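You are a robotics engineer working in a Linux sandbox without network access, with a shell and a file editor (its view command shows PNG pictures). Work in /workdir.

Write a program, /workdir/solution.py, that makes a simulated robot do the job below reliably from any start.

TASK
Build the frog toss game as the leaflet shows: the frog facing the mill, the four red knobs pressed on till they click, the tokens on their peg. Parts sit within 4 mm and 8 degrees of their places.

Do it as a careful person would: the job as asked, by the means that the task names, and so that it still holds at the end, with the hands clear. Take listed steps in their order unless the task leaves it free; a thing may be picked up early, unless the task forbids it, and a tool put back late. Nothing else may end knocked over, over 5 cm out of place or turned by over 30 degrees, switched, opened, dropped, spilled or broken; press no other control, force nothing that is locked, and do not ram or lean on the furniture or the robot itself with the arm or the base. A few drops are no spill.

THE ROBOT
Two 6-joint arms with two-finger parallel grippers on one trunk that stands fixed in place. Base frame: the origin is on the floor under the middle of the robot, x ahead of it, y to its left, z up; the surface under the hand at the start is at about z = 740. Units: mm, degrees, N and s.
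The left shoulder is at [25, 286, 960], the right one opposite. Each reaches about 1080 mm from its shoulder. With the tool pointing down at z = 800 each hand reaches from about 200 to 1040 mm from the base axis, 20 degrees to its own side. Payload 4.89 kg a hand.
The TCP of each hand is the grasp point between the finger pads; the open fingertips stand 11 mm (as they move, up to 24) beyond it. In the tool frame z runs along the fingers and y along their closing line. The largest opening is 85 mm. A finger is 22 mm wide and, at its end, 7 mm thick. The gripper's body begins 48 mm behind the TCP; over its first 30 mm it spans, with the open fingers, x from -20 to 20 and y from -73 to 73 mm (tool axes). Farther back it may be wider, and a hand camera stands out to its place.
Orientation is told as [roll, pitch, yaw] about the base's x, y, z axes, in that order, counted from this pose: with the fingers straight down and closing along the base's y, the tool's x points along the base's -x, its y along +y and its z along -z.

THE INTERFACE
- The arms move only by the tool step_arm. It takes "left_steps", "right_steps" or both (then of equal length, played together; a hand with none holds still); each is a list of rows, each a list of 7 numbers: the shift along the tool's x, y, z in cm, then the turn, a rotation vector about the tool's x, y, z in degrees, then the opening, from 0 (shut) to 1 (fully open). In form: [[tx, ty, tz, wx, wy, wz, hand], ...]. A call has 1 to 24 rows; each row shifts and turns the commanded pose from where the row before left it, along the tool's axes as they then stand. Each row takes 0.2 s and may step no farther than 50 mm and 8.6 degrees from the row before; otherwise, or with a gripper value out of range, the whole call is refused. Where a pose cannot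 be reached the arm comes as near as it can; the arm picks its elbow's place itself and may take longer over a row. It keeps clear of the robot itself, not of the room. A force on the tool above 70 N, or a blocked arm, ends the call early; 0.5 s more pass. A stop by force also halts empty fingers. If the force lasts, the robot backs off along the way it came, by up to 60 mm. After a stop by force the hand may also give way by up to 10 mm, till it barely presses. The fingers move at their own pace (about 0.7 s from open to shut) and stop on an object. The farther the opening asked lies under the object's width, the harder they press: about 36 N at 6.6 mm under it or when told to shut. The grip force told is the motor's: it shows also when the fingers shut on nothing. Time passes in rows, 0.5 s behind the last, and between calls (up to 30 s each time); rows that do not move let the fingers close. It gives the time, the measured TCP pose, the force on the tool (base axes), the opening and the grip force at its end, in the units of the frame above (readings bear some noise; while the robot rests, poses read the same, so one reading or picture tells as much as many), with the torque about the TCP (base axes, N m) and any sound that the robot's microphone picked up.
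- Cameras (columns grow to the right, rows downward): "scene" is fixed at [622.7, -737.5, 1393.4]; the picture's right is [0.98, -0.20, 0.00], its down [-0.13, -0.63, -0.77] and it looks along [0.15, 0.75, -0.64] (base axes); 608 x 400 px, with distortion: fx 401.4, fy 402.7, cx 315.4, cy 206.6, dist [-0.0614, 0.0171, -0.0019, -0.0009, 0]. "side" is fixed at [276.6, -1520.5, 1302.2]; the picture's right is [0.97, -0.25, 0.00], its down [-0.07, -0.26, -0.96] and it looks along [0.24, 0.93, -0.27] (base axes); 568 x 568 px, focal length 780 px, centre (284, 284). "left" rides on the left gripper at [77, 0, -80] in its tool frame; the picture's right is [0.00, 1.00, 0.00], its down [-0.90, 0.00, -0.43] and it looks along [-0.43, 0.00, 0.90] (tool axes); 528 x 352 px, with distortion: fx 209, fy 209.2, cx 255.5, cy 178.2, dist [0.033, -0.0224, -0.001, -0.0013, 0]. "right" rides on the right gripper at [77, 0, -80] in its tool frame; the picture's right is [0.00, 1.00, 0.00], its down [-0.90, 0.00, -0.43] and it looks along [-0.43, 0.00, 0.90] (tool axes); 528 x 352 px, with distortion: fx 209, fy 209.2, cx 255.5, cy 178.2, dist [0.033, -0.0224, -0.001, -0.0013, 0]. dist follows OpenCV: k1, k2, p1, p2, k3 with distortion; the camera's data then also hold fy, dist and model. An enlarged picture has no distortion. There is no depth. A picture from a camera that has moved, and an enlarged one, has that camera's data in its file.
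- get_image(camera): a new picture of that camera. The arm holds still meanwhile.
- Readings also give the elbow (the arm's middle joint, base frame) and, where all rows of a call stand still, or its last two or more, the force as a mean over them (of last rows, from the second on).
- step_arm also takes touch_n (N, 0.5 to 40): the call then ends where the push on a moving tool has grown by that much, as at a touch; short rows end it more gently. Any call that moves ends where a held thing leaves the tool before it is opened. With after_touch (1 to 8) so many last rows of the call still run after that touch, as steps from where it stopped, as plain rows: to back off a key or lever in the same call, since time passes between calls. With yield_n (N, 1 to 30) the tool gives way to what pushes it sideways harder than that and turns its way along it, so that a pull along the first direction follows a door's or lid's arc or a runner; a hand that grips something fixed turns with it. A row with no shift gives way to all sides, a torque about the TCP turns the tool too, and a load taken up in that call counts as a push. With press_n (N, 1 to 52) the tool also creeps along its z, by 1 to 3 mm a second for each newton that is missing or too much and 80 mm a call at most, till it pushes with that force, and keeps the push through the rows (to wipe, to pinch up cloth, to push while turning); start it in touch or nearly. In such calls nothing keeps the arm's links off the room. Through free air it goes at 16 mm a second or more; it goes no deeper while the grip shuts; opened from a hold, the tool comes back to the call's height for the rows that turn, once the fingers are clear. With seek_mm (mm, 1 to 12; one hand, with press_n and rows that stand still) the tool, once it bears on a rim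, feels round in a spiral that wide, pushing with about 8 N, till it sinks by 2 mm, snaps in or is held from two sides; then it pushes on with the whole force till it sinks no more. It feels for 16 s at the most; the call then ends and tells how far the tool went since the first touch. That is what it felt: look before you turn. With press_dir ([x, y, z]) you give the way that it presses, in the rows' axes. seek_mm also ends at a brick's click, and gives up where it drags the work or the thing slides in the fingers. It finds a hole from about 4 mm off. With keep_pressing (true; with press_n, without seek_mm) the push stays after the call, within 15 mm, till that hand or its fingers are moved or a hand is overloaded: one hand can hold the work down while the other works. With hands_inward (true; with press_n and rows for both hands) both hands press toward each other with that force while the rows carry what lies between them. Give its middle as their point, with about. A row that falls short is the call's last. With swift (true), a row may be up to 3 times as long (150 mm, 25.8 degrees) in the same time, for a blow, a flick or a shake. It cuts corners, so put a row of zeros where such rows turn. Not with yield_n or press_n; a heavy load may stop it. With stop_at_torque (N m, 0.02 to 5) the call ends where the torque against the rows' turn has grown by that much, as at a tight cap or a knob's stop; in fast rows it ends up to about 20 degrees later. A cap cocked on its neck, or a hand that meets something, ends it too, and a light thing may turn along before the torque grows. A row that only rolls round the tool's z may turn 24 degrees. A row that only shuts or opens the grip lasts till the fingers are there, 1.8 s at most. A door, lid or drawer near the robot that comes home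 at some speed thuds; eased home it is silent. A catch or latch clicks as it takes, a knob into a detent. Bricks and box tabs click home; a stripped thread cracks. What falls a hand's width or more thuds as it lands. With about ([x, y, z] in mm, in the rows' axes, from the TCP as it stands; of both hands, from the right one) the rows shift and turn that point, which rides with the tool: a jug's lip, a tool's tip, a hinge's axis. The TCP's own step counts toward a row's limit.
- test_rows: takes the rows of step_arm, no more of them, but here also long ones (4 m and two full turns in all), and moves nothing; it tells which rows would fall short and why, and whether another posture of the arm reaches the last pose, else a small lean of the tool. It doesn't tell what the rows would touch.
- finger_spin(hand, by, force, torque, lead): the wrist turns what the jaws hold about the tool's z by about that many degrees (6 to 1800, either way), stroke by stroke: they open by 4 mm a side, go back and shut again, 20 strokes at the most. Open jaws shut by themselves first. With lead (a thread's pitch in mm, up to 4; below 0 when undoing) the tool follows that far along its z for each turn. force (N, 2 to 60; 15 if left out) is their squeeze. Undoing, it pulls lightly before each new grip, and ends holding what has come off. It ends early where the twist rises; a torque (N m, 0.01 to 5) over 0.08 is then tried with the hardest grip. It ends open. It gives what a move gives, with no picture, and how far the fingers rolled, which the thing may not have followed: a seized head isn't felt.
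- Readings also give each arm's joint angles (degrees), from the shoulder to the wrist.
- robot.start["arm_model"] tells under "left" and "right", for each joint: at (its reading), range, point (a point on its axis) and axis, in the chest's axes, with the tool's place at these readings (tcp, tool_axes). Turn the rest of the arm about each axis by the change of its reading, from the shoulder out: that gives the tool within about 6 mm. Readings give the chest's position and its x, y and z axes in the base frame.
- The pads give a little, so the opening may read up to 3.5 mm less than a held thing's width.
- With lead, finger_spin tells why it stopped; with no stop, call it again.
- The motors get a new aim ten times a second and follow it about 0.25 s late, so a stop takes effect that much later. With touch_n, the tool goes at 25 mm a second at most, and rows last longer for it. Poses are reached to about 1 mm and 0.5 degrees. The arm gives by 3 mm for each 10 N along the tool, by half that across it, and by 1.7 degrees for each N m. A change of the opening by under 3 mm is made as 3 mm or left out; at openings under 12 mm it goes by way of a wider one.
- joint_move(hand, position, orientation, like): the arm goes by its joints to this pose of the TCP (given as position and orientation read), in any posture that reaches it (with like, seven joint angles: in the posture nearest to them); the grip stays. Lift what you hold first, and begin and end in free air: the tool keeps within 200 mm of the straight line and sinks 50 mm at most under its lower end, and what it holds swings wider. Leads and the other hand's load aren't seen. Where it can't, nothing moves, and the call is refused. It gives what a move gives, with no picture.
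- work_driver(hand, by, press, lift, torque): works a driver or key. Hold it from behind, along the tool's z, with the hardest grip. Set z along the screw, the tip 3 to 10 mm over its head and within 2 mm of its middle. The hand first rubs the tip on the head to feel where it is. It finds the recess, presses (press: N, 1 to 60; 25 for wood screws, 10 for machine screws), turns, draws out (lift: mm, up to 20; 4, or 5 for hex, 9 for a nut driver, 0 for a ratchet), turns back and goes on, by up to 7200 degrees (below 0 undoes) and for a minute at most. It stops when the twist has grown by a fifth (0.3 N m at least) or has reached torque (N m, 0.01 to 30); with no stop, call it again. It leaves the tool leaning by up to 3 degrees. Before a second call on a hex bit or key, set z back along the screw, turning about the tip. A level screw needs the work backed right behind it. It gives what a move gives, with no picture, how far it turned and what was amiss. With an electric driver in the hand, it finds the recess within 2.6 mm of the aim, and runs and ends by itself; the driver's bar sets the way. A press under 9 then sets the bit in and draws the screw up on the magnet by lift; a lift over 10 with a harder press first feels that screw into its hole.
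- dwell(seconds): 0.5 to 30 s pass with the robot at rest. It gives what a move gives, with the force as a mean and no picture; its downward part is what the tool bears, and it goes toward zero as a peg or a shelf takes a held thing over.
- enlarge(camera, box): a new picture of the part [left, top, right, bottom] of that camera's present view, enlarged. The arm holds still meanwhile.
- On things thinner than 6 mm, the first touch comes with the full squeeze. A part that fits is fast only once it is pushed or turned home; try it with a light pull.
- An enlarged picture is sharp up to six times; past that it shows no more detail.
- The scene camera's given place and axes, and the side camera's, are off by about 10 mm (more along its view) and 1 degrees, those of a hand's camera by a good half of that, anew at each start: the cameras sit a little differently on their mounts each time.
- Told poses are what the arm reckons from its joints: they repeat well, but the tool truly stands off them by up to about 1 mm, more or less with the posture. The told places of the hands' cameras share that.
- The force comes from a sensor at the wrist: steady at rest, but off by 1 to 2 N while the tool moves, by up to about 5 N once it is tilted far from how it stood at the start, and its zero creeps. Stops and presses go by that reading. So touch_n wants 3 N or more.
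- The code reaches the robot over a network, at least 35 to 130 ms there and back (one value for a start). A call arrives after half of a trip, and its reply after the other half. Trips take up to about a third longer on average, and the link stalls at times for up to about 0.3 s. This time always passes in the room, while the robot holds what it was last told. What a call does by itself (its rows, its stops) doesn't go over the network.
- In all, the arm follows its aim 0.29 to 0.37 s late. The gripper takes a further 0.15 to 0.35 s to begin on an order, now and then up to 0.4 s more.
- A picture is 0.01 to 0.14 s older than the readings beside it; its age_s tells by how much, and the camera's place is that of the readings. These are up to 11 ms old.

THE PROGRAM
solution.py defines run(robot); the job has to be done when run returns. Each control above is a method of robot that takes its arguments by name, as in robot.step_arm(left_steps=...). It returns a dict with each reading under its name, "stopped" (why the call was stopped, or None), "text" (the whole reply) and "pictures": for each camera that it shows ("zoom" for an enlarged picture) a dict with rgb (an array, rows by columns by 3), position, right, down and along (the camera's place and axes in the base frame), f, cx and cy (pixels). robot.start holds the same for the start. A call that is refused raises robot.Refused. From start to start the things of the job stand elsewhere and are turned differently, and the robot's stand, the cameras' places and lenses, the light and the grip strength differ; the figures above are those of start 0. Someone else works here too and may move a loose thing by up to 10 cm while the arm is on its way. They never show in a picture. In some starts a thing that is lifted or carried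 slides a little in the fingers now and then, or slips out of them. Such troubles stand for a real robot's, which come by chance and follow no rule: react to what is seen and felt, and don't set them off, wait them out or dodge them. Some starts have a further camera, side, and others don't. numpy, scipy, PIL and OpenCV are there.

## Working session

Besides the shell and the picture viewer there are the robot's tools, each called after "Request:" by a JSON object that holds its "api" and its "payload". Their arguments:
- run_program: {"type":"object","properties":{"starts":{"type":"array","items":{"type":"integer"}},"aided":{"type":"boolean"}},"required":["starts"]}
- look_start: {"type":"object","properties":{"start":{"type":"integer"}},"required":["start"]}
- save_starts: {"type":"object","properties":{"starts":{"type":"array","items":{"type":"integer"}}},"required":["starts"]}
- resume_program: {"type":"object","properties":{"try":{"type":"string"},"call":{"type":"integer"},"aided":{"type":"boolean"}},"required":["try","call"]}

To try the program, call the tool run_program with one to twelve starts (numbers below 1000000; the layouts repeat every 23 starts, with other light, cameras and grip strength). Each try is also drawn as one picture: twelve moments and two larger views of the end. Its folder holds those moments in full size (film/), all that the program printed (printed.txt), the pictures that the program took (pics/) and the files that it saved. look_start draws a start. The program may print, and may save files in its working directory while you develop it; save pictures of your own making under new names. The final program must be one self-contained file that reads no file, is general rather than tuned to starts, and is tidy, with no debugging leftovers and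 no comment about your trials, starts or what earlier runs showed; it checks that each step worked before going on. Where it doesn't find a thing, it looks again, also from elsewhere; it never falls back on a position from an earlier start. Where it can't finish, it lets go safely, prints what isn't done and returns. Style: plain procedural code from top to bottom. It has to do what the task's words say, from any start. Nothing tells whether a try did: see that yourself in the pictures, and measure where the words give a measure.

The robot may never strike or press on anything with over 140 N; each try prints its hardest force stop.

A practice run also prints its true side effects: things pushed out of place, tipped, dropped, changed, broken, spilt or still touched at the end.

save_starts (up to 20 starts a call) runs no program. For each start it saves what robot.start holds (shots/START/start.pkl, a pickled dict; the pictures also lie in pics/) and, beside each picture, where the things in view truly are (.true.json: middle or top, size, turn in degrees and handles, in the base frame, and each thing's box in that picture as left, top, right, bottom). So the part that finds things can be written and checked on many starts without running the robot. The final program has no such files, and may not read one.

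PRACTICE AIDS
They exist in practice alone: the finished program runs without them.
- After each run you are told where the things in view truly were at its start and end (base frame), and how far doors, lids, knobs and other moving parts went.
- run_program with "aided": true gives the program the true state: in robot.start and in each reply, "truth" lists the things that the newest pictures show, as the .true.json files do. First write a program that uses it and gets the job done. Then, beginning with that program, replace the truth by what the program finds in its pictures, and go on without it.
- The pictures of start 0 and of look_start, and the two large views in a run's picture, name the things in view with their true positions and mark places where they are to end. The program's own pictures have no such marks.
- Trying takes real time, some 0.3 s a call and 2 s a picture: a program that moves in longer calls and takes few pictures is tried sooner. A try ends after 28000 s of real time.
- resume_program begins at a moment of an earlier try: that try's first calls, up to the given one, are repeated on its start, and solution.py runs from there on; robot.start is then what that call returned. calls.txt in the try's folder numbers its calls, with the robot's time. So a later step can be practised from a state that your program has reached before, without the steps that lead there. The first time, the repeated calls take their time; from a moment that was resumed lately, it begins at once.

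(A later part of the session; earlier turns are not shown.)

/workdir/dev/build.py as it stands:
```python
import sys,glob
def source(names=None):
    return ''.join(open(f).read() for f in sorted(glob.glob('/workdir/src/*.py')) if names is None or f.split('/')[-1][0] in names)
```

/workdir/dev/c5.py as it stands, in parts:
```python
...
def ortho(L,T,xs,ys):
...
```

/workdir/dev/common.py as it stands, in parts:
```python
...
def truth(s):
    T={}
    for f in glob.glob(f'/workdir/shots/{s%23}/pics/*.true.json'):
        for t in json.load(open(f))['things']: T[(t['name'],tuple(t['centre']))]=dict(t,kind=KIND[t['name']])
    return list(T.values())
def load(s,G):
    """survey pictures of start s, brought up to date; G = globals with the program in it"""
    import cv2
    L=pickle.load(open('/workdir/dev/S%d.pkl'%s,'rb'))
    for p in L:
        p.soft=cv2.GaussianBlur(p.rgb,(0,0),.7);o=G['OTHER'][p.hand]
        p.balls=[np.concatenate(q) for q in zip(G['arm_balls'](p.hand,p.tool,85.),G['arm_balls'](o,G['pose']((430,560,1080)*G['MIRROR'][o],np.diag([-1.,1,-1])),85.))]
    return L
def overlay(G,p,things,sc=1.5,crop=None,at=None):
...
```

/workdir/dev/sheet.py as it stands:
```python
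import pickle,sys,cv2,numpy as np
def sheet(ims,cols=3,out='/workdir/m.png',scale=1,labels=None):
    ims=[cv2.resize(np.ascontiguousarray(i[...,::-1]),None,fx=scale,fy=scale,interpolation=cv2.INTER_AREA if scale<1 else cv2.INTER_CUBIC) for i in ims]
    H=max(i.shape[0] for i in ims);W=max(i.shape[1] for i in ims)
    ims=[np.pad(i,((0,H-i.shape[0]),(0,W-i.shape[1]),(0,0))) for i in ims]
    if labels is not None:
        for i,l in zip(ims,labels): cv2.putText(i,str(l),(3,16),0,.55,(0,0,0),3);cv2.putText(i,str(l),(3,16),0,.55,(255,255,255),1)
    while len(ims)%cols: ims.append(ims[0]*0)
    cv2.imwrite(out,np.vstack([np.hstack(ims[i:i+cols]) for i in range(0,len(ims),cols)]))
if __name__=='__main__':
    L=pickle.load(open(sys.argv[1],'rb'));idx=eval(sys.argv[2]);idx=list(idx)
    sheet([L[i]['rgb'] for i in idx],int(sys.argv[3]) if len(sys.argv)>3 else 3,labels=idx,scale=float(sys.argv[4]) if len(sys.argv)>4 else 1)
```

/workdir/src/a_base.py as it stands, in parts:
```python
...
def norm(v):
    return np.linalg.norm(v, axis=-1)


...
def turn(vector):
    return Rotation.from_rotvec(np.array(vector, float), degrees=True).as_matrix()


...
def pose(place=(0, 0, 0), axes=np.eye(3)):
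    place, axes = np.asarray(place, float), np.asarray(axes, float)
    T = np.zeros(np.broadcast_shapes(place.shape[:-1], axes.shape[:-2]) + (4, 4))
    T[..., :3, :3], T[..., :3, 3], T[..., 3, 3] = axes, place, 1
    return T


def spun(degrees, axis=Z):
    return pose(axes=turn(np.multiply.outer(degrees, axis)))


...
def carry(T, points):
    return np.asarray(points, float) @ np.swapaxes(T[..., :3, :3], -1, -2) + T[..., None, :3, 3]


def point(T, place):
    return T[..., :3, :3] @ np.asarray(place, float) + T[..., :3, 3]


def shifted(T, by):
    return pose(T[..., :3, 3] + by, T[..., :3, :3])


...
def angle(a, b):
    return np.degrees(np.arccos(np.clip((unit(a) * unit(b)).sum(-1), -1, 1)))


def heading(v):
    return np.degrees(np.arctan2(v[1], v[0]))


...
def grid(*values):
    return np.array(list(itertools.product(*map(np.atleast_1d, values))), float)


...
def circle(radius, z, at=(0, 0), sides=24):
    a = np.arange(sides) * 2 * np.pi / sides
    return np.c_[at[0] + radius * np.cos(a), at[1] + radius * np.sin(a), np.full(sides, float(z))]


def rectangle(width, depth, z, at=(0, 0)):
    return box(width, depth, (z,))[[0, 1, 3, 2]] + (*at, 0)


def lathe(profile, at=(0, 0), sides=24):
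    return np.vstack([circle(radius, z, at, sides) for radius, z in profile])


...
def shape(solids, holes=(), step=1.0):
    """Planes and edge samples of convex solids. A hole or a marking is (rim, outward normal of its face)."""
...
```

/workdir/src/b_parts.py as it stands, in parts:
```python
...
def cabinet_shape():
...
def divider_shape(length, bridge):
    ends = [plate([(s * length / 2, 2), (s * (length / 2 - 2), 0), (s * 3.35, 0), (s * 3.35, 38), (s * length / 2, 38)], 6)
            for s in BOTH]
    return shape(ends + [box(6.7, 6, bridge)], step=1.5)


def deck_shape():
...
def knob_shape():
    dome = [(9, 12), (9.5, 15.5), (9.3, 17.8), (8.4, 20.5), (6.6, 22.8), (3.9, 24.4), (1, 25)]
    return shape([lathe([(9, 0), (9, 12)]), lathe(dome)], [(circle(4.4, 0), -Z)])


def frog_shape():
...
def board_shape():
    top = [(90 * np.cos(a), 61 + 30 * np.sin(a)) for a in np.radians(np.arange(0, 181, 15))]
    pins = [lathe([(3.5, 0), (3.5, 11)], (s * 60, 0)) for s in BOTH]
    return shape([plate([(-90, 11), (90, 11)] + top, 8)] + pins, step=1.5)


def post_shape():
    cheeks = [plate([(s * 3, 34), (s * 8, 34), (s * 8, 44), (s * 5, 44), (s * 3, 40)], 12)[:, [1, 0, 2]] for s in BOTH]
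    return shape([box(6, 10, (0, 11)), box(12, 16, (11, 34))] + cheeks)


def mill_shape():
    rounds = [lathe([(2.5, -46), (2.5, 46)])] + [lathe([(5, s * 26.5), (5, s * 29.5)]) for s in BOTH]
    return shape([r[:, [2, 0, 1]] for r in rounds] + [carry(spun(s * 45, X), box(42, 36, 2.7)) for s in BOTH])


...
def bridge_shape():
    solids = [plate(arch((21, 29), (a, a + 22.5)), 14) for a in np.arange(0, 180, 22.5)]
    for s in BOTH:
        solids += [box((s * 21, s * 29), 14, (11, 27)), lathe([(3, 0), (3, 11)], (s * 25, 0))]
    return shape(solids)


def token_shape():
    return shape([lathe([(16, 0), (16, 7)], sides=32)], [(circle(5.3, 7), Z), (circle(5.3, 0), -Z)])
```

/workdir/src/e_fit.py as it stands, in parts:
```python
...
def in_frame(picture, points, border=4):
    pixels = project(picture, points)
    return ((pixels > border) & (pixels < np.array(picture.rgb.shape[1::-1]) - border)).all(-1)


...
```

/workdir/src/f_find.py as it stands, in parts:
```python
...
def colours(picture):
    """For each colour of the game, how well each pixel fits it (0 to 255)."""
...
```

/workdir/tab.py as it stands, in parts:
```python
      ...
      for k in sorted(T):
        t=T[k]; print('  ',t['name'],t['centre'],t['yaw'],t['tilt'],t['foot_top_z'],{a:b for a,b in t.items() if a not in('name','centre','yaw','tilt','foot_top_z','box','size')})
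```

View /workdir/m.png

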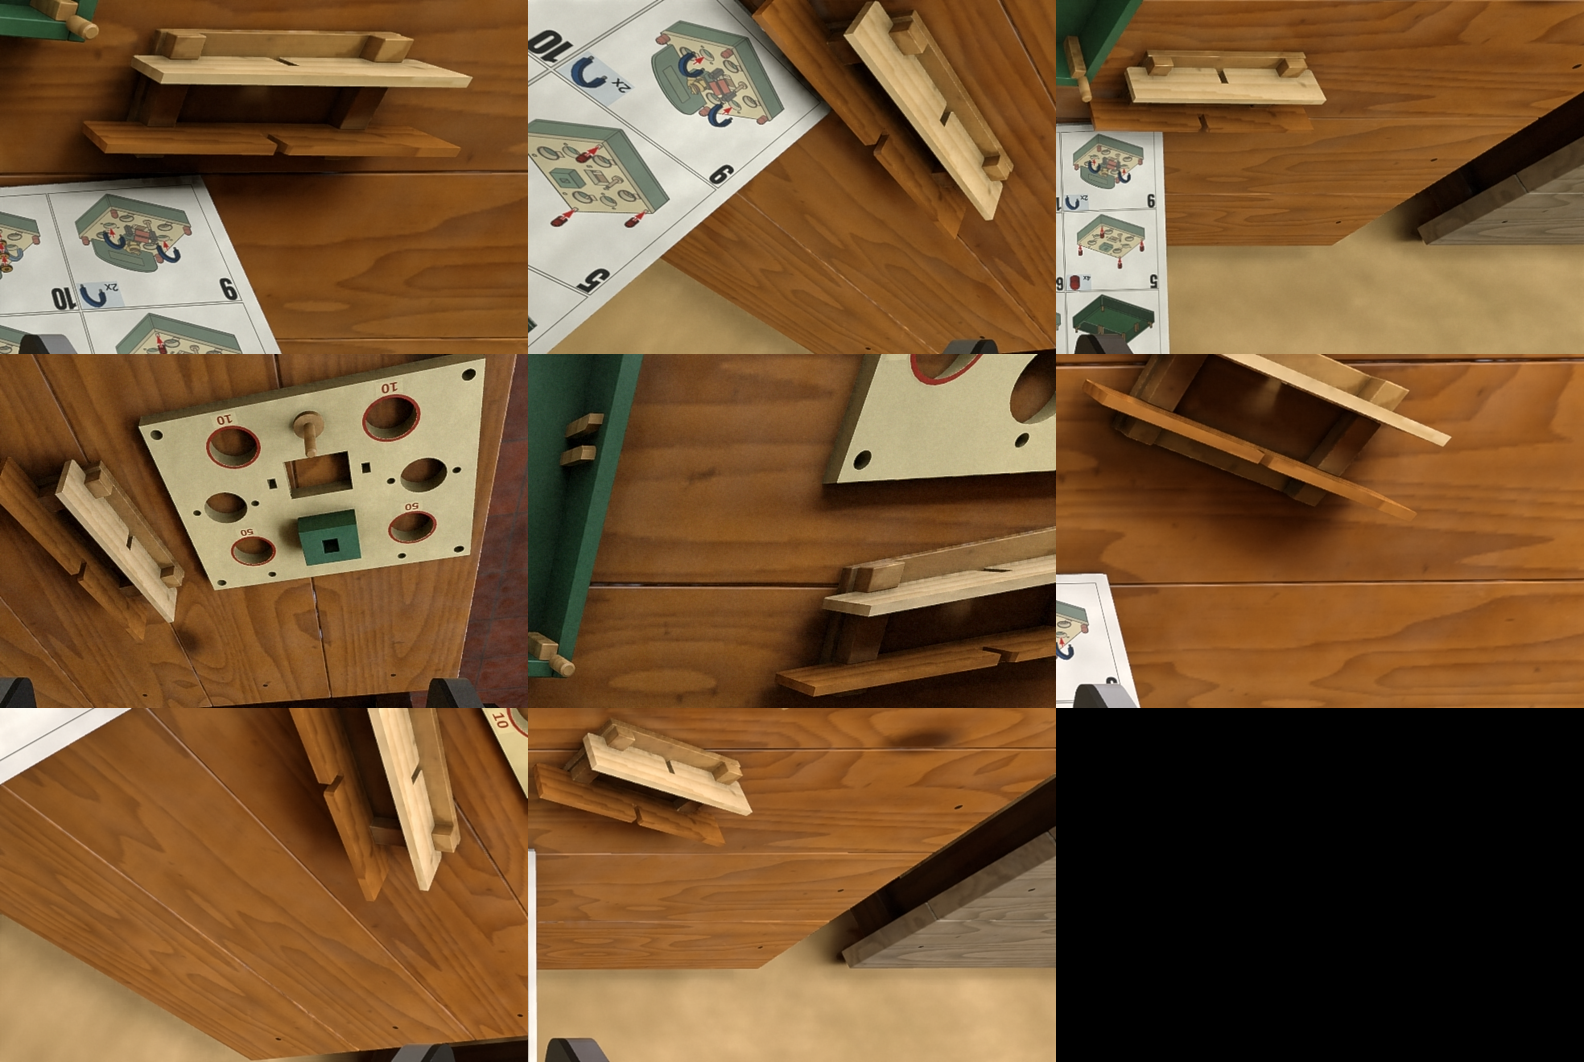

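```bash
cd /workdir; cat >> src/b_parts.py <<'EOF'


def tray_shape():
    pegs = [lathe([(4, 16), (4, 40)], (x, -262), 12) for x in (-75, 0, 75)]
    rims = [circle(3.3, 16, (x, -70)) for x in (-110, -60, 60, 110)] + [rectangle(12.6, 16.6, 16, (0, -70))]
    return shape([box(264, (-285, 28), (0, 16))] + pegs, [(rim, Z) for rim in rims], step=2)


def rack_shape():
    blocks = [box((s * 53, s * 71), (u * a, u * b), (8, 28)) for s in BOTH for u in BOTH for a, b in ((0, 18.5), (25.5, 37))]
    return shape([box(150, 74, (0, 8))] + blocks, step=2)


def leaflet_shape():
    return shape([carry(spun(-30, X), box(425, (0, 3), (0, 300)))], step=3)


SHAPES = {"cabinet": cabinet_shape(), "long divider": divider_shape(219, (0, 18.5)), "short divider": divider_shape(179, (19.5, 38)),
          "deck": deck_shape(), "knob": knob_shape(), "frog": frog_shape(), "back board": board_shape(), "post": post_shape(),
          "mill": mill_shape(), "bridge": bridge_shape(), "token": token_shape(),
          "tray": tray_shape(), "rack": rack_shape(), "leaflet": leaflet_shape()}


def new_thing(kind, T):
    return SimpleNamespace(kind=kind, model=SHAPES[kind], T=T, placed=False)
EOF
grep -n "divider_shape\|divider(" -r dev/*.py | head; cat >> src/f_find.py <<'EOF'


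# ---------------------------------------------------------------- finding flat-topped things by their outline

PLAN = SimpleNamespace(low=np.array([400.0, -600.0]), size=(270, 460), step=3.0)


def plan_view(picture, image, height, plan=PLAN):
    """An image of the picture's size, as it falls on a level plane."""
    plane = np.c_[X * plan.step, Y * plan.step, (*plan.low, height) - picture.eye[:3, 3]]
    warp = np.c_[X * picture.f, Y * picture.f, (*picture.centre, 1)] @ picture.eye[:3, :3].T @ plane
    return cv2.warpPerspective(image, warp, plan.size, flags=cv2.WARP_INVERSE_MAP | cv2.INTER_LINEAR)


def level_edges(pictures, height):
    """A plan of the edges that all views put at the same place on a level: their strength by doubled angle."""
    total, count = np.zeros((*PLAN.size[::-1], 2), np.float32), np.full((*PLAN.size[::-1], 1), 1.5, np.float32)
    for picture in pictures:
        seen = cv2.erode(plan_view(picture, np.ones(picture.rgb.shape[:2], np.uint8), height), np.ones((5, 5)))
        left, top, width, depth = cv2.boundingRect(seen)
        part = np.s_[top:top + depth, left:left + width]
        if seen.any():
            logs = np.log(plan_view(picture, cv2.GaussianBlur(picture.rgb, (0, 0), 1.5), height)[part] + np.float32(15))
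            dx, dy = (cv2.Sobel(logs, cv2.CV_32F, *order) for order in ((1, 0), (0, 1)))
            xx, xy, yy = ((a * b).sum(2) for a, b in ((dx, dx), (dx, dy), (dy, dy)))
            total[part] += np.dstack([xx - yy, 2 * xy]) * (seen[part] / (xx + yy + 0.8))[..., None]
            count[part] += seen[part][..., None]
    total /= count
    return total - cv2.GaussianBlur(total, (0, 0), 3)


def level_outline(kind, T, height):
    """Points and directions of the sharp edges that lie at a height when the part has the pose T."""
    model = SHAPES[kind]
    points, along = carry(T, model.at), model.along @ T[:3, :3].T
    level = model.sharp & (abs(points[:, 2] - height) < 0.3) & (abs(along[:, 2]) < 0.1)
    return np.c_[points[level, :2], along[level, :2]]


def match_outline(pictures, height, lines, count=3):
    """The level poses at which an outline best fits the edges at a height."""
    edges, half = level_edges(pictures, height), int(norm(lines[:, :2]).max() / PLAN.step) + 2
    edges, best = np.pad(edges, ((half, half), (half, half), (0, 0))), []
    for yaw in np.arange(0, 360, 2.5):
        places, along = ((lines[:, k] + 1j * lines[:, k + 1]) * np.exp(1j * np.radians(yaw)) for k in (0, 2))
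        stencil = np.zeros((2 * half + 1, 2 * half + 1), np.complex64)
        cells = np.round(np.array([places.imag, places.real]) / PLAN.step).astype(int) + half
        np.add.at(stencil, tuple(cells), -along ** 2 / abs(along))
        scores = cv2.matchTemplate(edges, cv2.GaussianBlur(np.dstack([stencil.real, stencil.imag]), (0, 0), 0.7), cv2.TM_CCORR)
        _, score, _, cell = cv2.minMaxLoc(scores)
        best.append((score / abs(along).sum(), yaw, *(PLAN.low + PLAN.step * np.array(cell))))
    peaks = sorted((row for k, row in enumerate(best) if row >= max(best[k - 1], best[(k + 1) % len(best)])), reverse=True)
    print(np.array(peaks[:4]).round(2).tolist())
    return [pose((x, y, 0), turn(Z * yaw)) for _, yaw, x, y in peaks[:count]]
EOF
cat > dev/d2.py <<'EOF'
from common import *
import build; t=time.time();exec(build.source('abcdef'));print('load',time.time()-t)
for s in eval(sys.argv[1]):
    L=load(s,globals());TR=truth(s);world.things=[]
    tr={t['kind']:t for t in TR};print('start',s)
    for kind,h,lines in [('cabinet',790,level_outline('cabinet',pose(Z*740),790)),('deck',752,level_outline('deck',pose(Z*740),752)),
        ('long divider',786,np.vstack([level_outline('long divider',pose(Z*748),786),level_outline('short divider',pose((0,-44,748)),786)])),
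        ('back board',756,level_outline('tray',pose(Z*740),756))]:
        t=time.time();P=match_outline(L,h,lines);print('   ',kind,tr[kind]['centre'],tr[kind]['yaw'],'%.1fs'%(time.time()-t))
EOF
cd dev; python d2.py "(36,40,44,57)"
```

```text
load 0.5268034934997559
start 36
[[0.2, 355.0, 742.0, 213.0], [0.2, 175.0, 742.0, 213.0], [0.09, 265.0, 718.0, 195.0], [0.09, 85.0, 718.0, 195.0]]
    cabinet [741.0, 214.0, 776.0] 175.0 1.5s
[[0.27, 267.5, 652.0, 564.0], [0.09, 87.5, 652.0, 564.0], [0.07, 355.0, 637.0, 588.0], [0.07, 177.5, 634.0, 546.0]]
    deck [653.0, 567.0, 763.0] -94.0 1.5s
[[0.12, 270.0, 940.0, 444.0], [0.11, 90.0, 895.0, 423.0], [0.09, 175.0, 739.0, 117.0], [0.09, 180.0, 949.0, 762.0]]
    long divider [936.0, 443.0, 767.0] -91.0 1.7s
[[0.17, 0.0, 733.0, -48.0], [0.17, 270.0, 838.0, -156.0], [0.17, 180.0, 733.0, -306.0], [0.16, 90.0, 580.0, -156.0]]
    back board [835.0, -155.0, 790.0] -90.0 2.1s
start 40
[[0.19, 357.5, 739.0, 189.0], [0.19, 177.5, 739.0, 189.0], [0.1, 267.5, 718.0, 168.0], [0.1, 87.5, 718.0, 168.0]]
    cabinet [740.0, 188.0, 776.0] -2.0 1.5s
[[0.33, 2.5, 634.0, 525.0], [0.12, 182.5, 634.0, 522.0], [0.09, 272.5, 655.0, 507.0], [0.09, 92.5, 616.0, 504.0]]
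    deck [635.0, 525.0, 763.0] 3.0 1.5s
[[0.14, 282.5, 853.0, 549.0], [0.11, 100.0, 814.0, 522.0], [0.1, 87.5, 859.0, 162.0], [0.1, 177.5, 865.0, -555.0]]
    long divider [850.0, 550.0, 767.0] -79.0 1.7s
[[0.19, 270.0, 835.0, -105.0], [0.17, 90.0, 571.0, -105.0], [0.17, 180.0, 676.0, -255.0], [0.17, 0.0, 733.0, 3.0]]
    back board [835.0, -105.0, 790.0] -90.0 2.1s
start 44
[[0.16, 340.0, 811.0, 99.0], [0.16, 160.0, 811.0, 99.0], [0.07, 250.0, 799.0, 126.0], [0.07, 70.0, 799.0, 126.0]]
    cabinet [811.0, 101.0, 776.0] 159.0 1.5s
[[0.36, 90.0, 703.0, 441.0], [0.15, 270.0, 703.0, 441.0], [0.1, 0.0, 721.0, 462.0], [0.09, 282.5, 700.0, 441.0]]
    deck [704.0, 440.0, 763.0] 90.0 1.5s
[[0.15, 250.0, 913.0, 390.0], [0.13, 70.0, 865.0, 387.0], [0.09, 0.0, 1003.0, -543.0], [0.09, 180.0, 1006.0, -588.0]]
    long divider [911.0, 390.0, 767.0] -110.0 1.7s
[[0.18, 270.0, 886.0, -204.0], [0.17, 180.0, 784.0, -354.0], [0.16, 0.0, 784.0, -96.0], [0.16, 90.0, 631.0, -204.0]]
    back board [885.0, -205.0, 790.0] -90.0 2.1s
start 57
[[0.17, 270.0, 760.0, 210.0], [0.17, 90.0, 760.0, 210.0], [0.09, 180.0, 781.0, 231.0], [0.09, 0.0, 781.0, 231.0]]
    cabinet [761.0, 211.0, 776.0] -90.0 1.6s
[[0.32, 285.0, 688.0, 498.0], [0.11, 105.0, 688.0, 495.0], [0.09, 195.0, 676.0, 474.0], [0.09, 15.0, 667.0, 510.0]]
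    deck [689.0, 496.0, 763.0] -75.0 1.5s
[[0.14, 297.5, 994.0, 456.0], [0.11, 115.0, 946.0, 456.0], [0.1, 90.0, 862.0, 213.0], [0.1, 270.0, 862.0, 216.0]]
    long divider [992.0, 454.0, 767.0] -64.0 1.7s
[[0.14, 0.0, 775.0, 57.0], [0.14, 270.0, 841.0, 177.0], [0.14, 180.0, 775.0, -201.0], [0.14, 90.0, 583.0, 177.0]]
    back board [877.0, -95.0, 790.0] -91.0 2.1s
```

```bash
cd /workdir/dev; cat > d3.py <<'EOF'
from c5 import *
ims=[]
for s,(x,y,a) in ((36,(835,-155,-90)),(44,(885,-205,-90)),(57,(877,-95,-91))):
    L=pickle.load(open('S%d.pkl'%s,'rb'))
    ims.append(ortho(L,pose([x,y,756],turn(Z*a)),np.arange(-180,180,.625),np.arange(-340,80,.625)))
sheet(ims,3)
EOF
python d3.py 2>/dev/null
```

```text
(no output)
```

View /workdir/m.png

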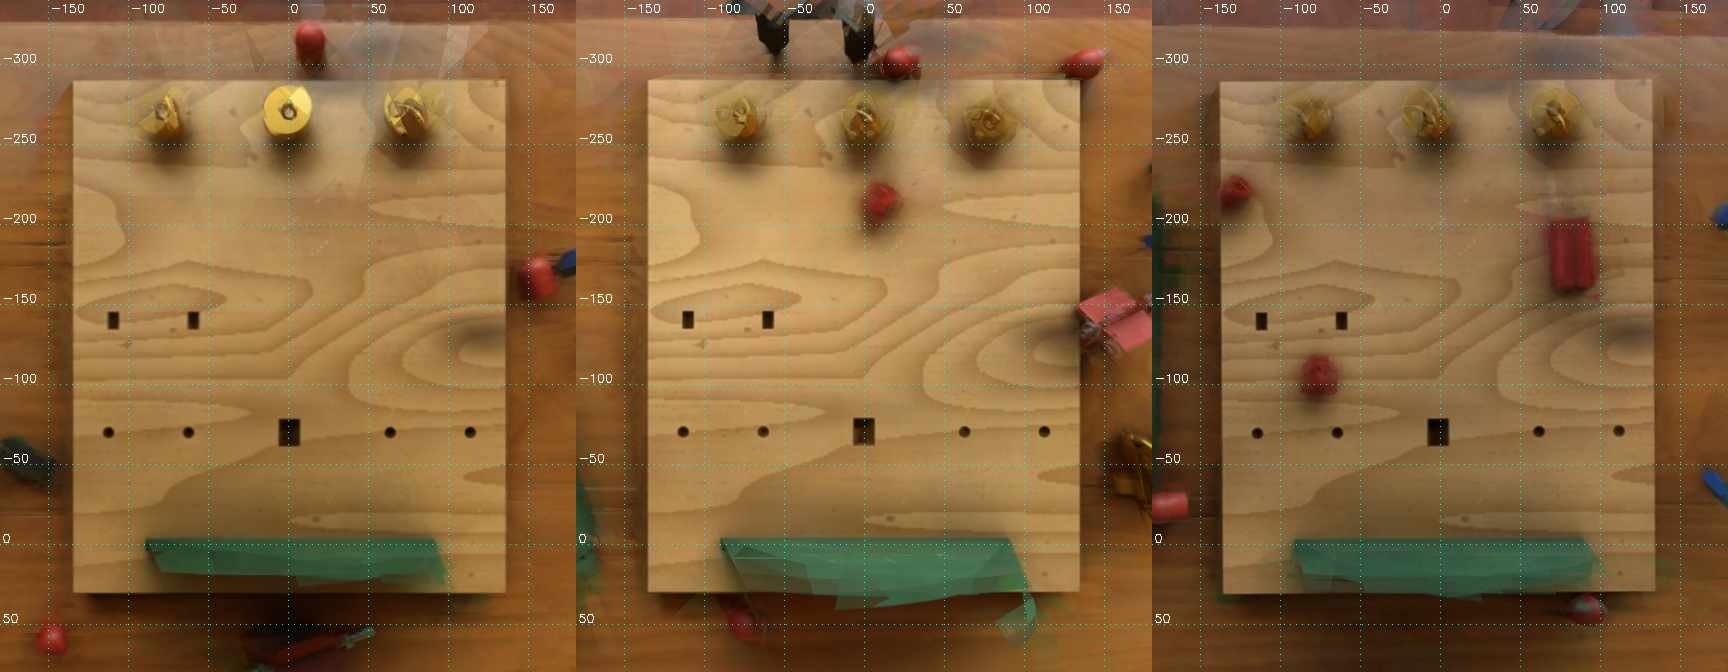

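```bash
cd /workdir; python - <<'EOF'
s=open('src/b_parts.py').read()
a=s.index('def tray_shape');b=s.index('def rack_shape')
s=s[:a]+'''def tray_shape():
    pegs = [lathe([(4, 16), (4, 40)], (x, -266), 12) for x in (-75, 0, 75)]
    rims = [circle(3.3, 16, (x, -70)) for x in (-113, -63, 63, 113)] + [rectangle(12.6, 16.6, 16, (0, -70))]
    rims += [rectangle(6.6, 10.6, 16, (x, -140)) for x in (-110, -60)]
    return shape([box(270, (-290, 30), (0, 16))] + pegs, [(rim, Z) for rim in rims], step=2)


'''+s[b:]
open('src/b_parts.py','w').write(s)
s=open('src/f_find.py').read()
s=s.replace('''def level_edges(pictures, height):''','''def level_edges(pictures, height, colour):''')
s=s.replace('''            logs = np.log(plan_view(picture, cv2.GaussianBlur(picture.rgb, (0, 0), 1.5), height)[part] + np.float32(15))
''','''            image = np.dstack([colours(picture)[colour] // 8] * 3) if colour else picture.rgb
            logs = np.log(plan_view(picture, cv2.GaussianBlur(image, (0, 0), 1.5), height)[part] + np.float32(15))
''')
s=s.replace('def match_outline(pictures, height, lines, count=3):','def match_outline(pictures, height, lines, count=3, colour=None):').replace('level_edges(pictures, height), int','level_edges(pictures, height, colour), int')
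open('src/f_find.py','w').write(s)
EOF
cat > dev/d4.py <<'EOF'
from common import *
import build; exec(build.source('abcdef'))
ims=[]
for s in eval(sys.argv[1]):
    L=load(s,globals());world.things=[]
    P=match_outline(L,756,level_outline('tray',pose(Z*740),756))
    P=match_outline(L,741,np.c_[np.arange(-212,213,2.),np.zeros((213,1)),np.full(213,2.),np.zeros(213)],colour='white')
    T=[p for p in P if p[0,1]>0][0];t=new_thing('leaflet',shifted(T,Z*741))
    for r in(30,15,6):print(fit([t],[(np.eye(3),(20,20,2,10,10,10))],L,r),t.T[:3,3],t.T[:3,2],heading(t.T[:3,0]))
    top=point(t.T,(0,150,260))
    for q in (point(t.T,(212,150,260)),point(t.T,(-212,150,260)),point(t.T,(212,0,0)),point(t.T,(-212,0,0))):
        c=sorted([p for p in L if in_frame(p,q,30)],key=lambda p:norm(p.eye[:3,3]-q))
        ims+=[overlay(globals(),p,[t],1) for p in c[:1]]
sheet(ims,3)
EOF
cd dev; python d4.py "(36,44,57)"
```

```text
[[0.36, 270.0, 835.0, -156.0], [0.32, 90.0, 574.0, -156.0], [0.15, 0.0, 733.0, 0.0], [0.15, 180.0, 679.0, -261.0]]
[[0.28, 272.5, 991.0, 195.0], [0.28, 92.5, 991.0, 195.0], [0.1, 217.5, 1153.0, 567.0], [0.1, 37.5, 1153.0, 567.0]]
[0.56] [997.56 209.15 731.06] [0.03 0.01 1.  ] -86.41197748073047
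[0.66] [996.45 212.08 731.75] [0. 0. 1.] -86.20115782683752
[0.69] [995.41 212.83 733.18] [0. 0. 1.] -86.20596891967143
[[0.31, 270.0, 886.0, -204.0], [0.28, 90.0, 625.0, -204.0], [0.14, 180.0, 691.0, -39.0], [0.14, 0.0, 691.0, 222.0]]
[[0.41, 270.0, 1015.0, 120.0], [0.41, 90.0, 1015.0, 120.0], [0.07, 180.0, 1009.0, -90.0], [0.07, 0.0, 1009.0, -90.0]]
[0.91] [1015.56  121.57  740.85] [0. 0. 1.] -89.68407203857036
[0.91] [1015.56  121.57  740.85] [0. 0. 1.] -89.68351549942649
[0.89] [1015.11  122.23  741.53] [0.01 0.01 1.  ] -89.83355932961946
[[0.26, 267.5, 877.0, -96.0], [0.21, 90.0, 616.0, -90.0], [0.13, 357.5, 781.0, 63.0], [0.12, 180.0, 691.0, -195.0]]
[[0.37, 265.0, 1036.0, 132.0], [0.37, 85.0, 1036.0, 132.0], [0.08, 355.0, 1000.0, -96.0], [0.08, 175.0, 1000.0, -96.0]]
[0.6] [1040.1   127.42  737.24] [0.02 0.02 1.  ] -96.22412534348845
[0.61] [1040.73  128.34  736.57] [0.02 0.02 1.  ] -96.29462033804926
[0.65] [1039.96  128.52  737.08] [0.   0.01 1.  ] -95.71078037626049
```

View /workdir/m.png

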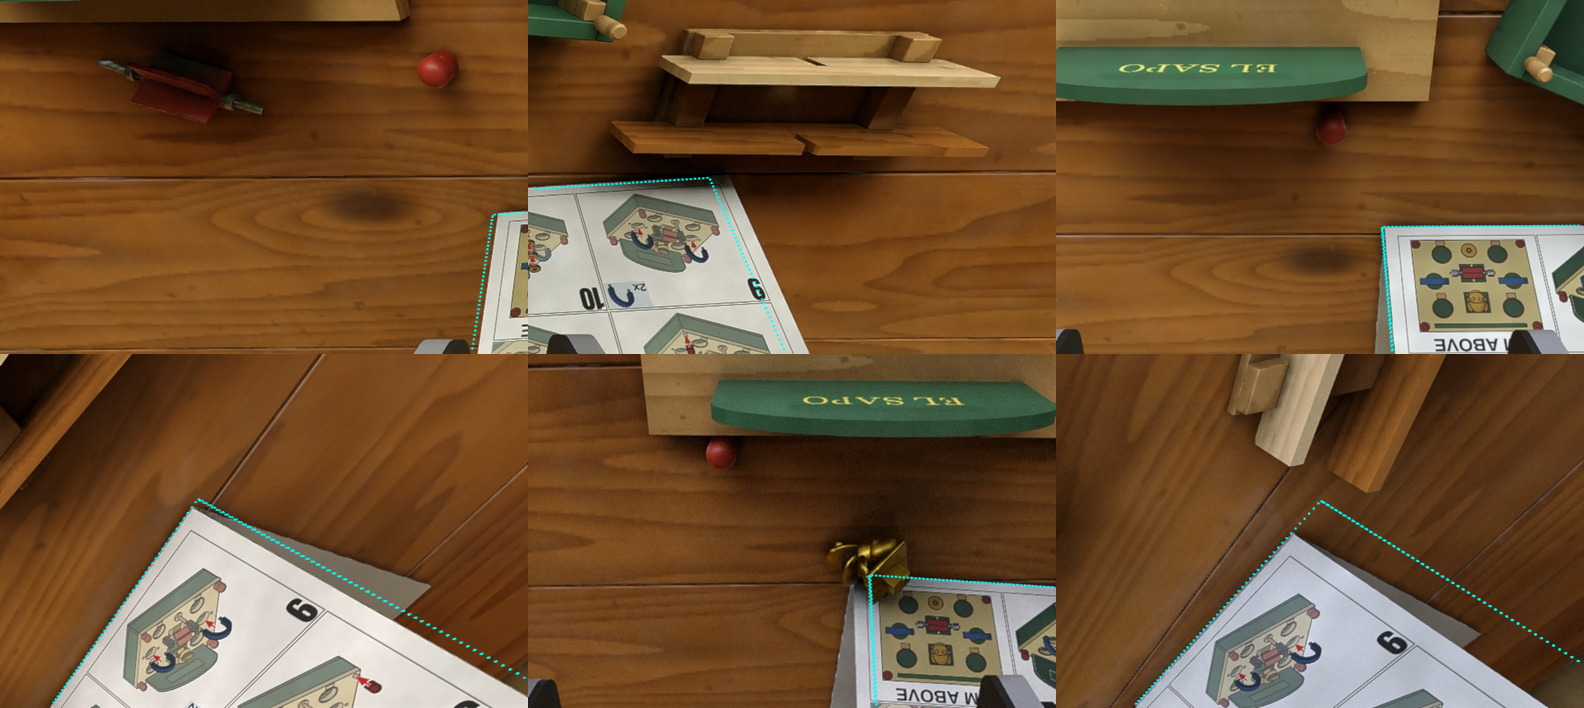

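Request:
{"api": "save_starts", "payload": {"starts": [44,57,36]}}

```text
shots/44: start.pkl, pics/000_scene.true.json, pics/000_right.true.json, pics/000_left.true.json, pics/000_side.true.json
shots/57: start.pkl, pics/000_scene.true.json, pics/000_right.true.json, pics/000_left.true.json, pics/000_side.true.json
shots/36: start.pkl, pics/000_scene.true.json, pics/000_right.true.json, pics/000_left.true.json, pics/000_side.true.json
```

```bash
cd /workdir/dev; cat > d5.py <<'EOF'
from common import *
import build; exec(build.source('abcdef'))
L=load(44,globals());world.things=[]
for ln in (410,415,420,425):
  for sl in (20,24,28,32):
    SHAPES['leaflet']=shape([carry(spun(-sl,X),box(ln,(0,1),(0,300)))],step=3)
    t=new_thing('leaflet',pose((1015.5,121.5,741),turn(Z*-89.7)))
    for r in(15,5):f=fit([t],[(np.eye(3),(20,20,.5,10,10,10))],L,r)
    print(ln,sl,f,t.T[:3,3],'slope %.1f'%(sl+np.degrees(t.T[0,2])),heading(t.T[:3,0]))
S=pickle.load(open('/workdir/shots/44/start.pkl','rb'));ims=[]
for c in ('scene','side','left','right'):
    if c not in S['pictures']: continue
    z=S['pictures'][c];im=cv2.resize(z['rgb'],None,fx=1.4,fy=1.4);Q=np.c_[z['right'],z['down'],z['along']]
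    P=carry(t.T@spun(-32,X),np.vstack([grid(np.arange(-210,211,10),0,(0,300,350,400,450)),grid((-210,210),0,np.arange(0,450,10))]))
    u=cv2.projectPoints((P-z['position'])@Q,np.zeros(3),np.zeros(3),np.array([[z['f'],0,z['cx']],[0,z['f'],z['cy']],[0,0,1]]),np.array(z.get('dist',[0,0,0,0,0]),float))[0][:,0]
    for q in u*1.4: cv2.circle(im,(int(np.clip(q[0],-9,9999)),int(np.clip(q[1],-9,9999))),1,(0,255,255),-1)
    ims.append(im)
sheet(ims[:2],2)
EOF
sleep 5; python d5.py
```

```text
410 20 [0.85] [1008.17  120.05  751.48] slope 29.8 -89.32821265933374
410 24 [0.87] [1008.15  118.11  751.26] slope 29.9 -89.34525804916032
410 28 [0.91] [1011.72  125.01  745.73] slope 30.0 -89.49835534322068
410 32 [0.85] [1014.92  118.6   741.16] slope 30.0 -89.31128041592382
415 20 [0.87] [1009.35  120.52  749.09] slope 29.6 -89.43169756385035
415 24 [0.9] [1009.74  120.52  748.43] slope 30.0 -89.44327942406174
415 28 [0.87] [1009.8   119.71  747.61] slope 29.7 -89.2759906206326
415 32 [0.91] [1009.75  120.56  747.53] slope 30.0 -89.41218762087142
420 20 [0.96] [1012.57  120.92  745.69] slope 30.0 -89.57753051006898
420 24 [0.97] [1012.34  120.89  745.14] slope 30.0 -89.5715432190248
420 28 [0.97] [1012.29  120.92  744.8 ] slope 30.0 -89.56605317533723
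420 32 [0.97] [1012.31  120.93  744.59] slope 30.1 -89.56309748406242
425 20 [0.91] [1015.05  122.19  742.31] slope 30.3 -89.8447233925396
425 24 [0.91] [1015.09  122.16  742.06] slope 30.4 -89.82998945423623
425 28 [0.91] [1015.04  122.2   741.68] slope 30.4 -89.8270082692522
425 32 [0.91] [1015.05  122.2   741.44] slope 30.4 -89.82116768693709
```

View /workdir/m.png

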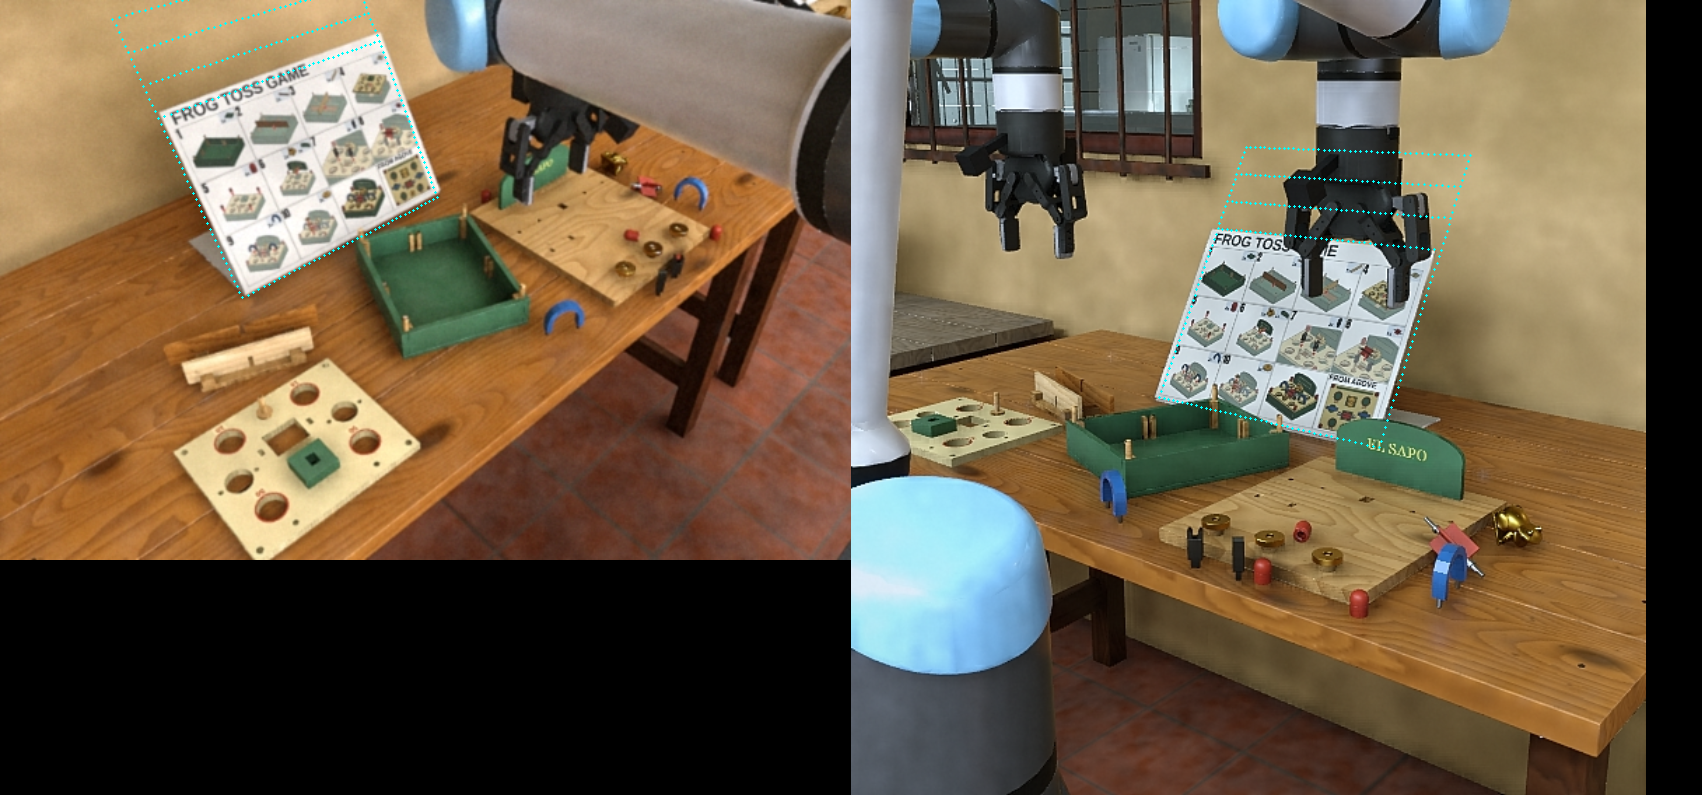

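```bash
cd /workdir; python - <<'EOF'
s=open('src/b_parts.py').read()
s=s.replace('''    return shape([carry(spun(-30, X), box(425, (0, 3), (0, 300)))], step=3)''','''    return shape([carry(spun(-30, X), box(420, (0, 2), (0, 297))), box(416, (6, 170), (-4, -1))], step=3)''')
open('src/b_parts.py','w').write(s)
EOF
cat > dev/d6.py <<'EOF'
from common import *
import build; exec(build.source('abcdef'))
L=load(36,globals());E=np.eye(3)
lo=new_thing('long divider',pose((936,443,748),turn(Z*-91)));sh=new_thing('short divider',pose((892,444,748),turn(Z*-91)));world.things=[lo,sh]
print(fit([lo,sh],[(E,(3,3,.5,1,1,2))]*2,L,3),lo.T,sh.T)
mid=pose((lo.T[:3,3]+sh.T[:3,3])/2-Z*8,turn(Z*heading(sh.T[:3,0])))
par=dict(w=70,d=37,x1=47,x2=65,y2=37,h=28,g1=18.5,g2=25.5,b=8)
def mk(w,d,x1,x2,y2,h,g1,g2,b):
    return shape([box(2*w,2*d,(0,b))]+[box((s*x1,s*x2),(u*g2,u*y2),(b,h)) for s in BOTH for u in BOTH]+[box((s*x1,s*x2),2*g1,(b,h)) for s in BOTH],step=1.5)
SHAPES['rack']=mk(**par);r=new_thing('rack',mid);world.things.append(r)
q=mid[:3,3];c=sorted([p for p in L if in_frame(p,q,40)],key=lambda p:norm(p.eye[:3,3]-q))
for p in c: p.rgb=(255*(p.rgb/255)**.7).astype(np.uint8)
sheet([overlay(globals(),p,[r,lo,sh],2,640) for p in c[:6]],3)
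EOF
cd dev; python d6.py
```

```text
[0.7  0.88] [[ -0.02   1.    -0.   936.06]
 [ -1.    -0.02   0.   442.66]
 [  0.     0.     1.   747.79]
 [  0.     0.     0.     1.  ]] [[ -0.02   1.     0.   891.88]
 [ -1.    -0.02  -0.   443.42]
 [ -0.    -0.     1.   747.97]
 [  0.     0.     0.     1.  ]]
```

View /workdir/m.png

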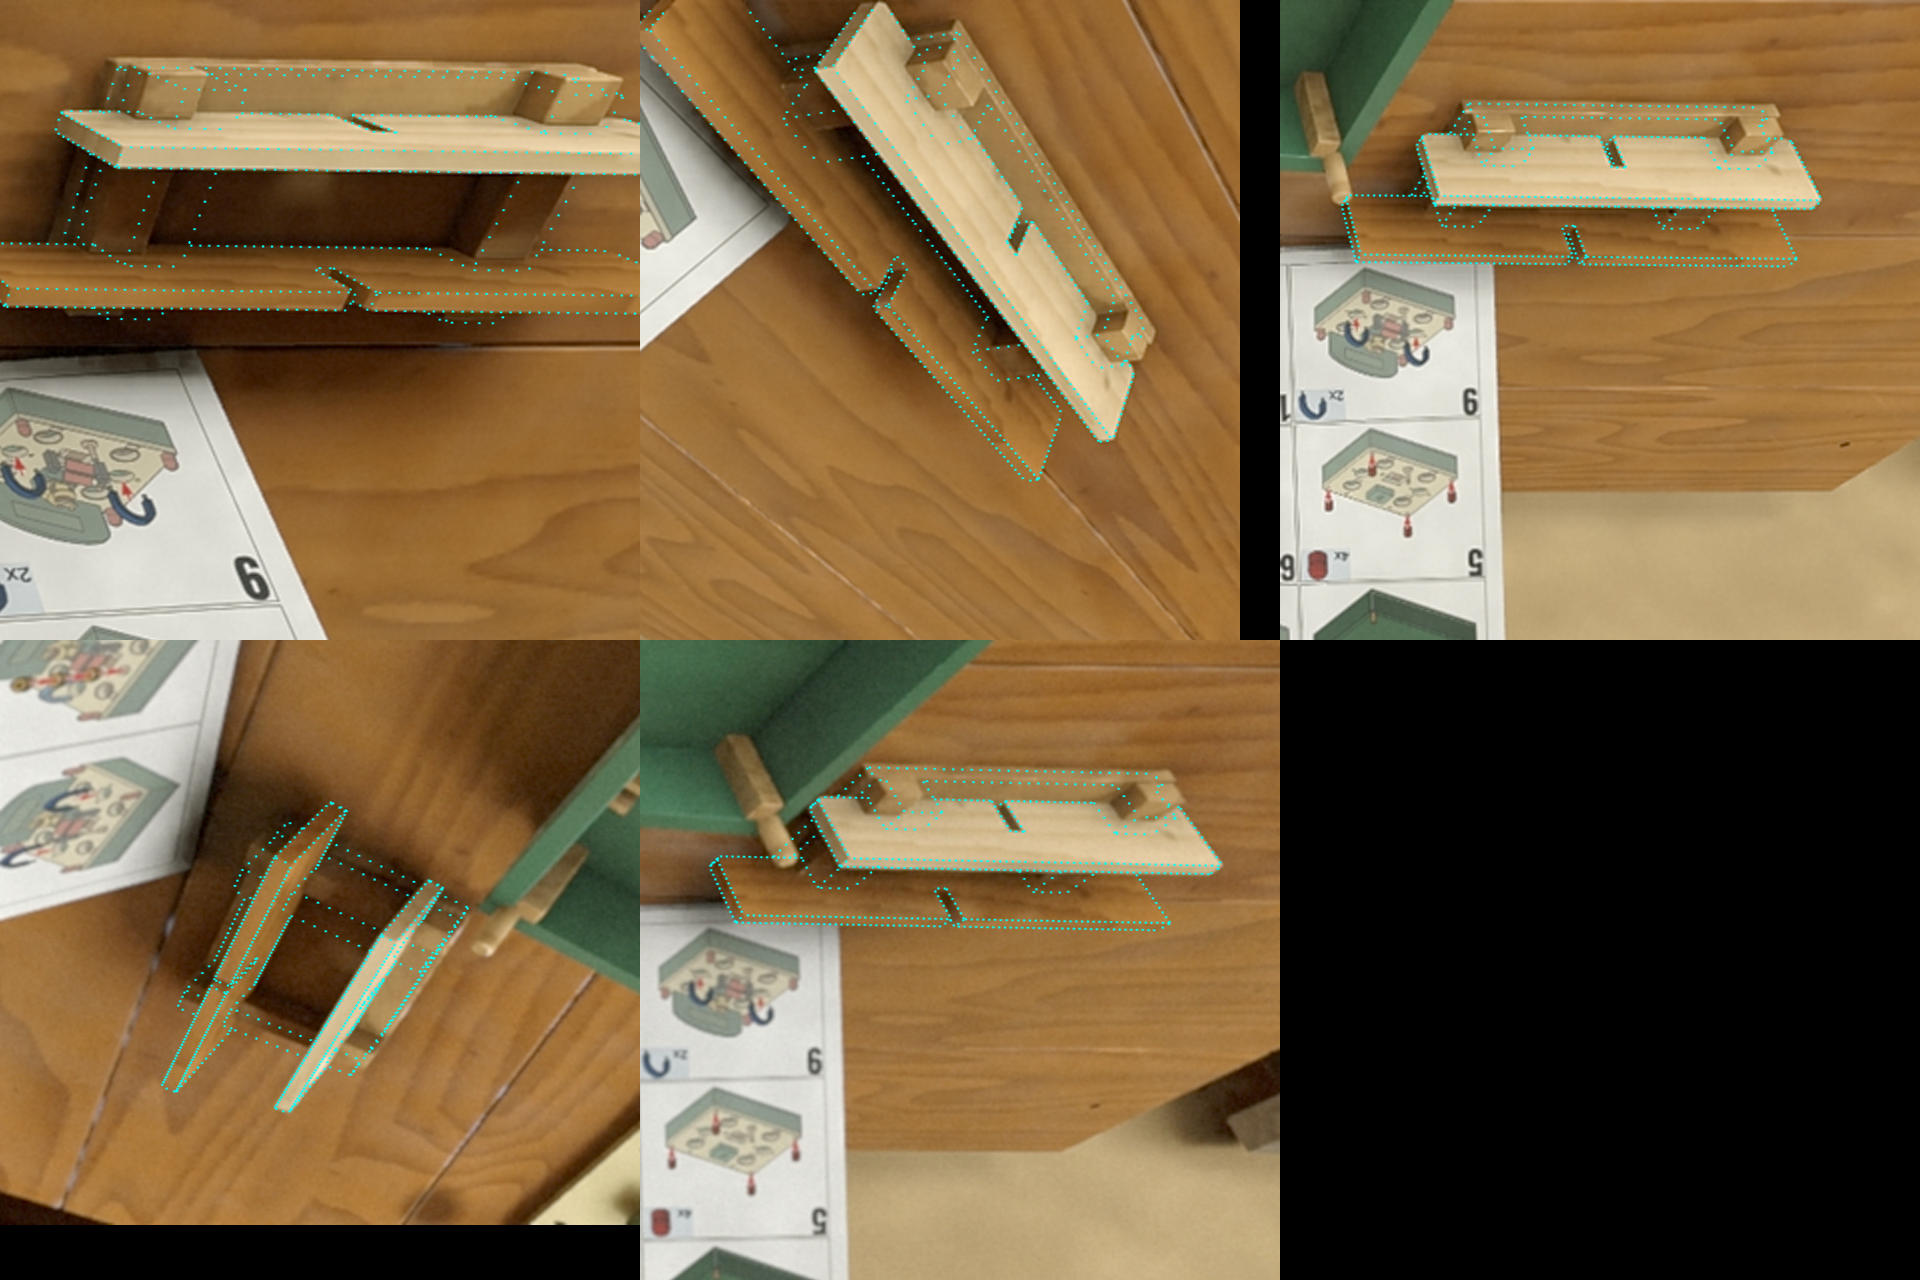

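```bash
cd /workdir; python - <<'EOF'
import sys; sys.path.insert(0,'dev')
from common import *
for s in range(23):
    T=truth(s);b=[t for t in T if t['kind']=='back board'][0];a=np.radians(b['yaw']);R=np.array([[np.cos(a),np.sin(a)],[-np.sin(a),np.cos(a)]])
    print(s,b['yaw'],b['tilt'],[(tuple((R@(np.array(t['centre'][:2])-b['centre'][:2])).round().tolist()),t['foot_top_z'][0]) for t in T if t['kind']=='token'])
s=open('src/b_parts.py').read()
a=s.index('def rack_shape');b=s.index('def leaflet_shape')
s=s[:a]+'''def rack_shape():
    blocks = [box((s * 52, s * 68), y, (8, 22)) for s in BOTH for y in ((-36, -25.5), 37, (25.5, 36))]
    return shape([box(140, 76, (0, 8))] + blocks, step=2)


'''+s[b:]
open('src/b_parts.py','w').write(s)
EOF
```

```text
0 -90.0 0 [((-75.0, -262.0), 766.0), ((-0.0, -262.0), 766.0), ((75.0, -262.0), 766.0)]
1 -91.0 0 [((-75.0, -262.0), 766.0), ((-0.0, -262.0), 766.0), ((75.0, -263.0), 766.0)]
2 -90.0 0 [((-75.0, -262.0), 766.0), ((-0.0, -262.0), 766.0), ((75.0, -262.0), 766.0)]
3 -90.0 0 [((-75.0, -262.0), 766.0), ((-0.0, -262.0), 766.0), ((75.0, -262.0), 766.0)]
4 -90.0 0 [((-75.0, -262.0), 766.0), ((-0.0, -262.0), 766.0), ((75.0, -262.0), 766.0)]
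5 -88.0 0 [((-76.0, -262.0), 766.0), ((-1.0, -261.0), 766.0), ((74.0, -262.0), 766.0)]
6 -90.0 0 [((-75.0, -262.0), 766.0), ((-0.0, -262.0), 766.0), ((75.0, -262.0), 766.0)]
7 -90.0 0 [((-75.0, -262.0), 766.0), ((-0.0, -262.0), 766.0), ((75.0, -262.0), 766.0)]
8 -90.0 0 [((-75.0, -262.0), 766.0), ((-0.0, -262.0), 766.0), ((75.0, -262.0), 766.0)]
9 -90.0 0 [((-75.0, -262.0), 766.0), ((-0.0, -262.0), 766.0), ((75.0, -262.0), 766.0)]
10 -89.0 0 [((-74.0, -262.0), 766.0), ((1.0, -262.0), 766.0), ((76.0, -261.0), 766.0)]
11 -91.0 0 [((-77.0, -261.0), 766.0), ((-2.0, -262.0), 766.0), ((73.0, -263.0), 766.0)]
12 -90.0 0 [((-75.0, -262.0), 766.0), ((-0.0, -262.0), 766.0), ((75.0, -262.0), 766.0)]
13 -90.0 0 [((-75.0, -262.0), 766.0), ((-0.0, -262.0), 766.0), ((75.0, -262.0), 766.0)]
14 -89.0 0 [((-75.0, -262.0), 766.0), ((0.0, -262.0), 766.0), ((75.0, -261.0), 766.0)]
15 -90.0 0 [((-75.0, -262.0), 766.0), ((-0.0, -262.0), 766.0), ((75.0, -262.0), 766.0)]
16 -90.0 0 [((-75.0, -262.0), 766.0), ((-0.0, -262.0), 766.0), ((75.0, -262.0), 766.0)]
17 -90.0 0 [((-75.0, -262.0), 766.0), ((-0.0, -262.0), 766.0), ((75.0, -262.0), 766.0)]
18 -90.0 0 [((-75.0, -262.0), 766.0), ((-0.0, -262.0), 766.0), ((75.0, -262.0), 766.0)]
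19 -90.0 0 [((-75.0, -262.0), 766.0), ((-0.0, -262.0), 766.0), ((75.0, -262.0), 766.0)]
20 -90.0 0 [((-75.0, -262.0), 766.0), ((-0.0, -262.0), 766.0), ((75.0, -262.0), 766.0)]
21 -90.0 0 [((-75.0, -262.0), 766.0), ((-0.0, -262.0), 766.0), ((75.0, -262.0), 766.0)]
22 -90.0 0 [((-75.0, -262.0), 766.0), ((-0.0, -262.0), 766.0), ((75.0, -262.0), 766.0)]
```

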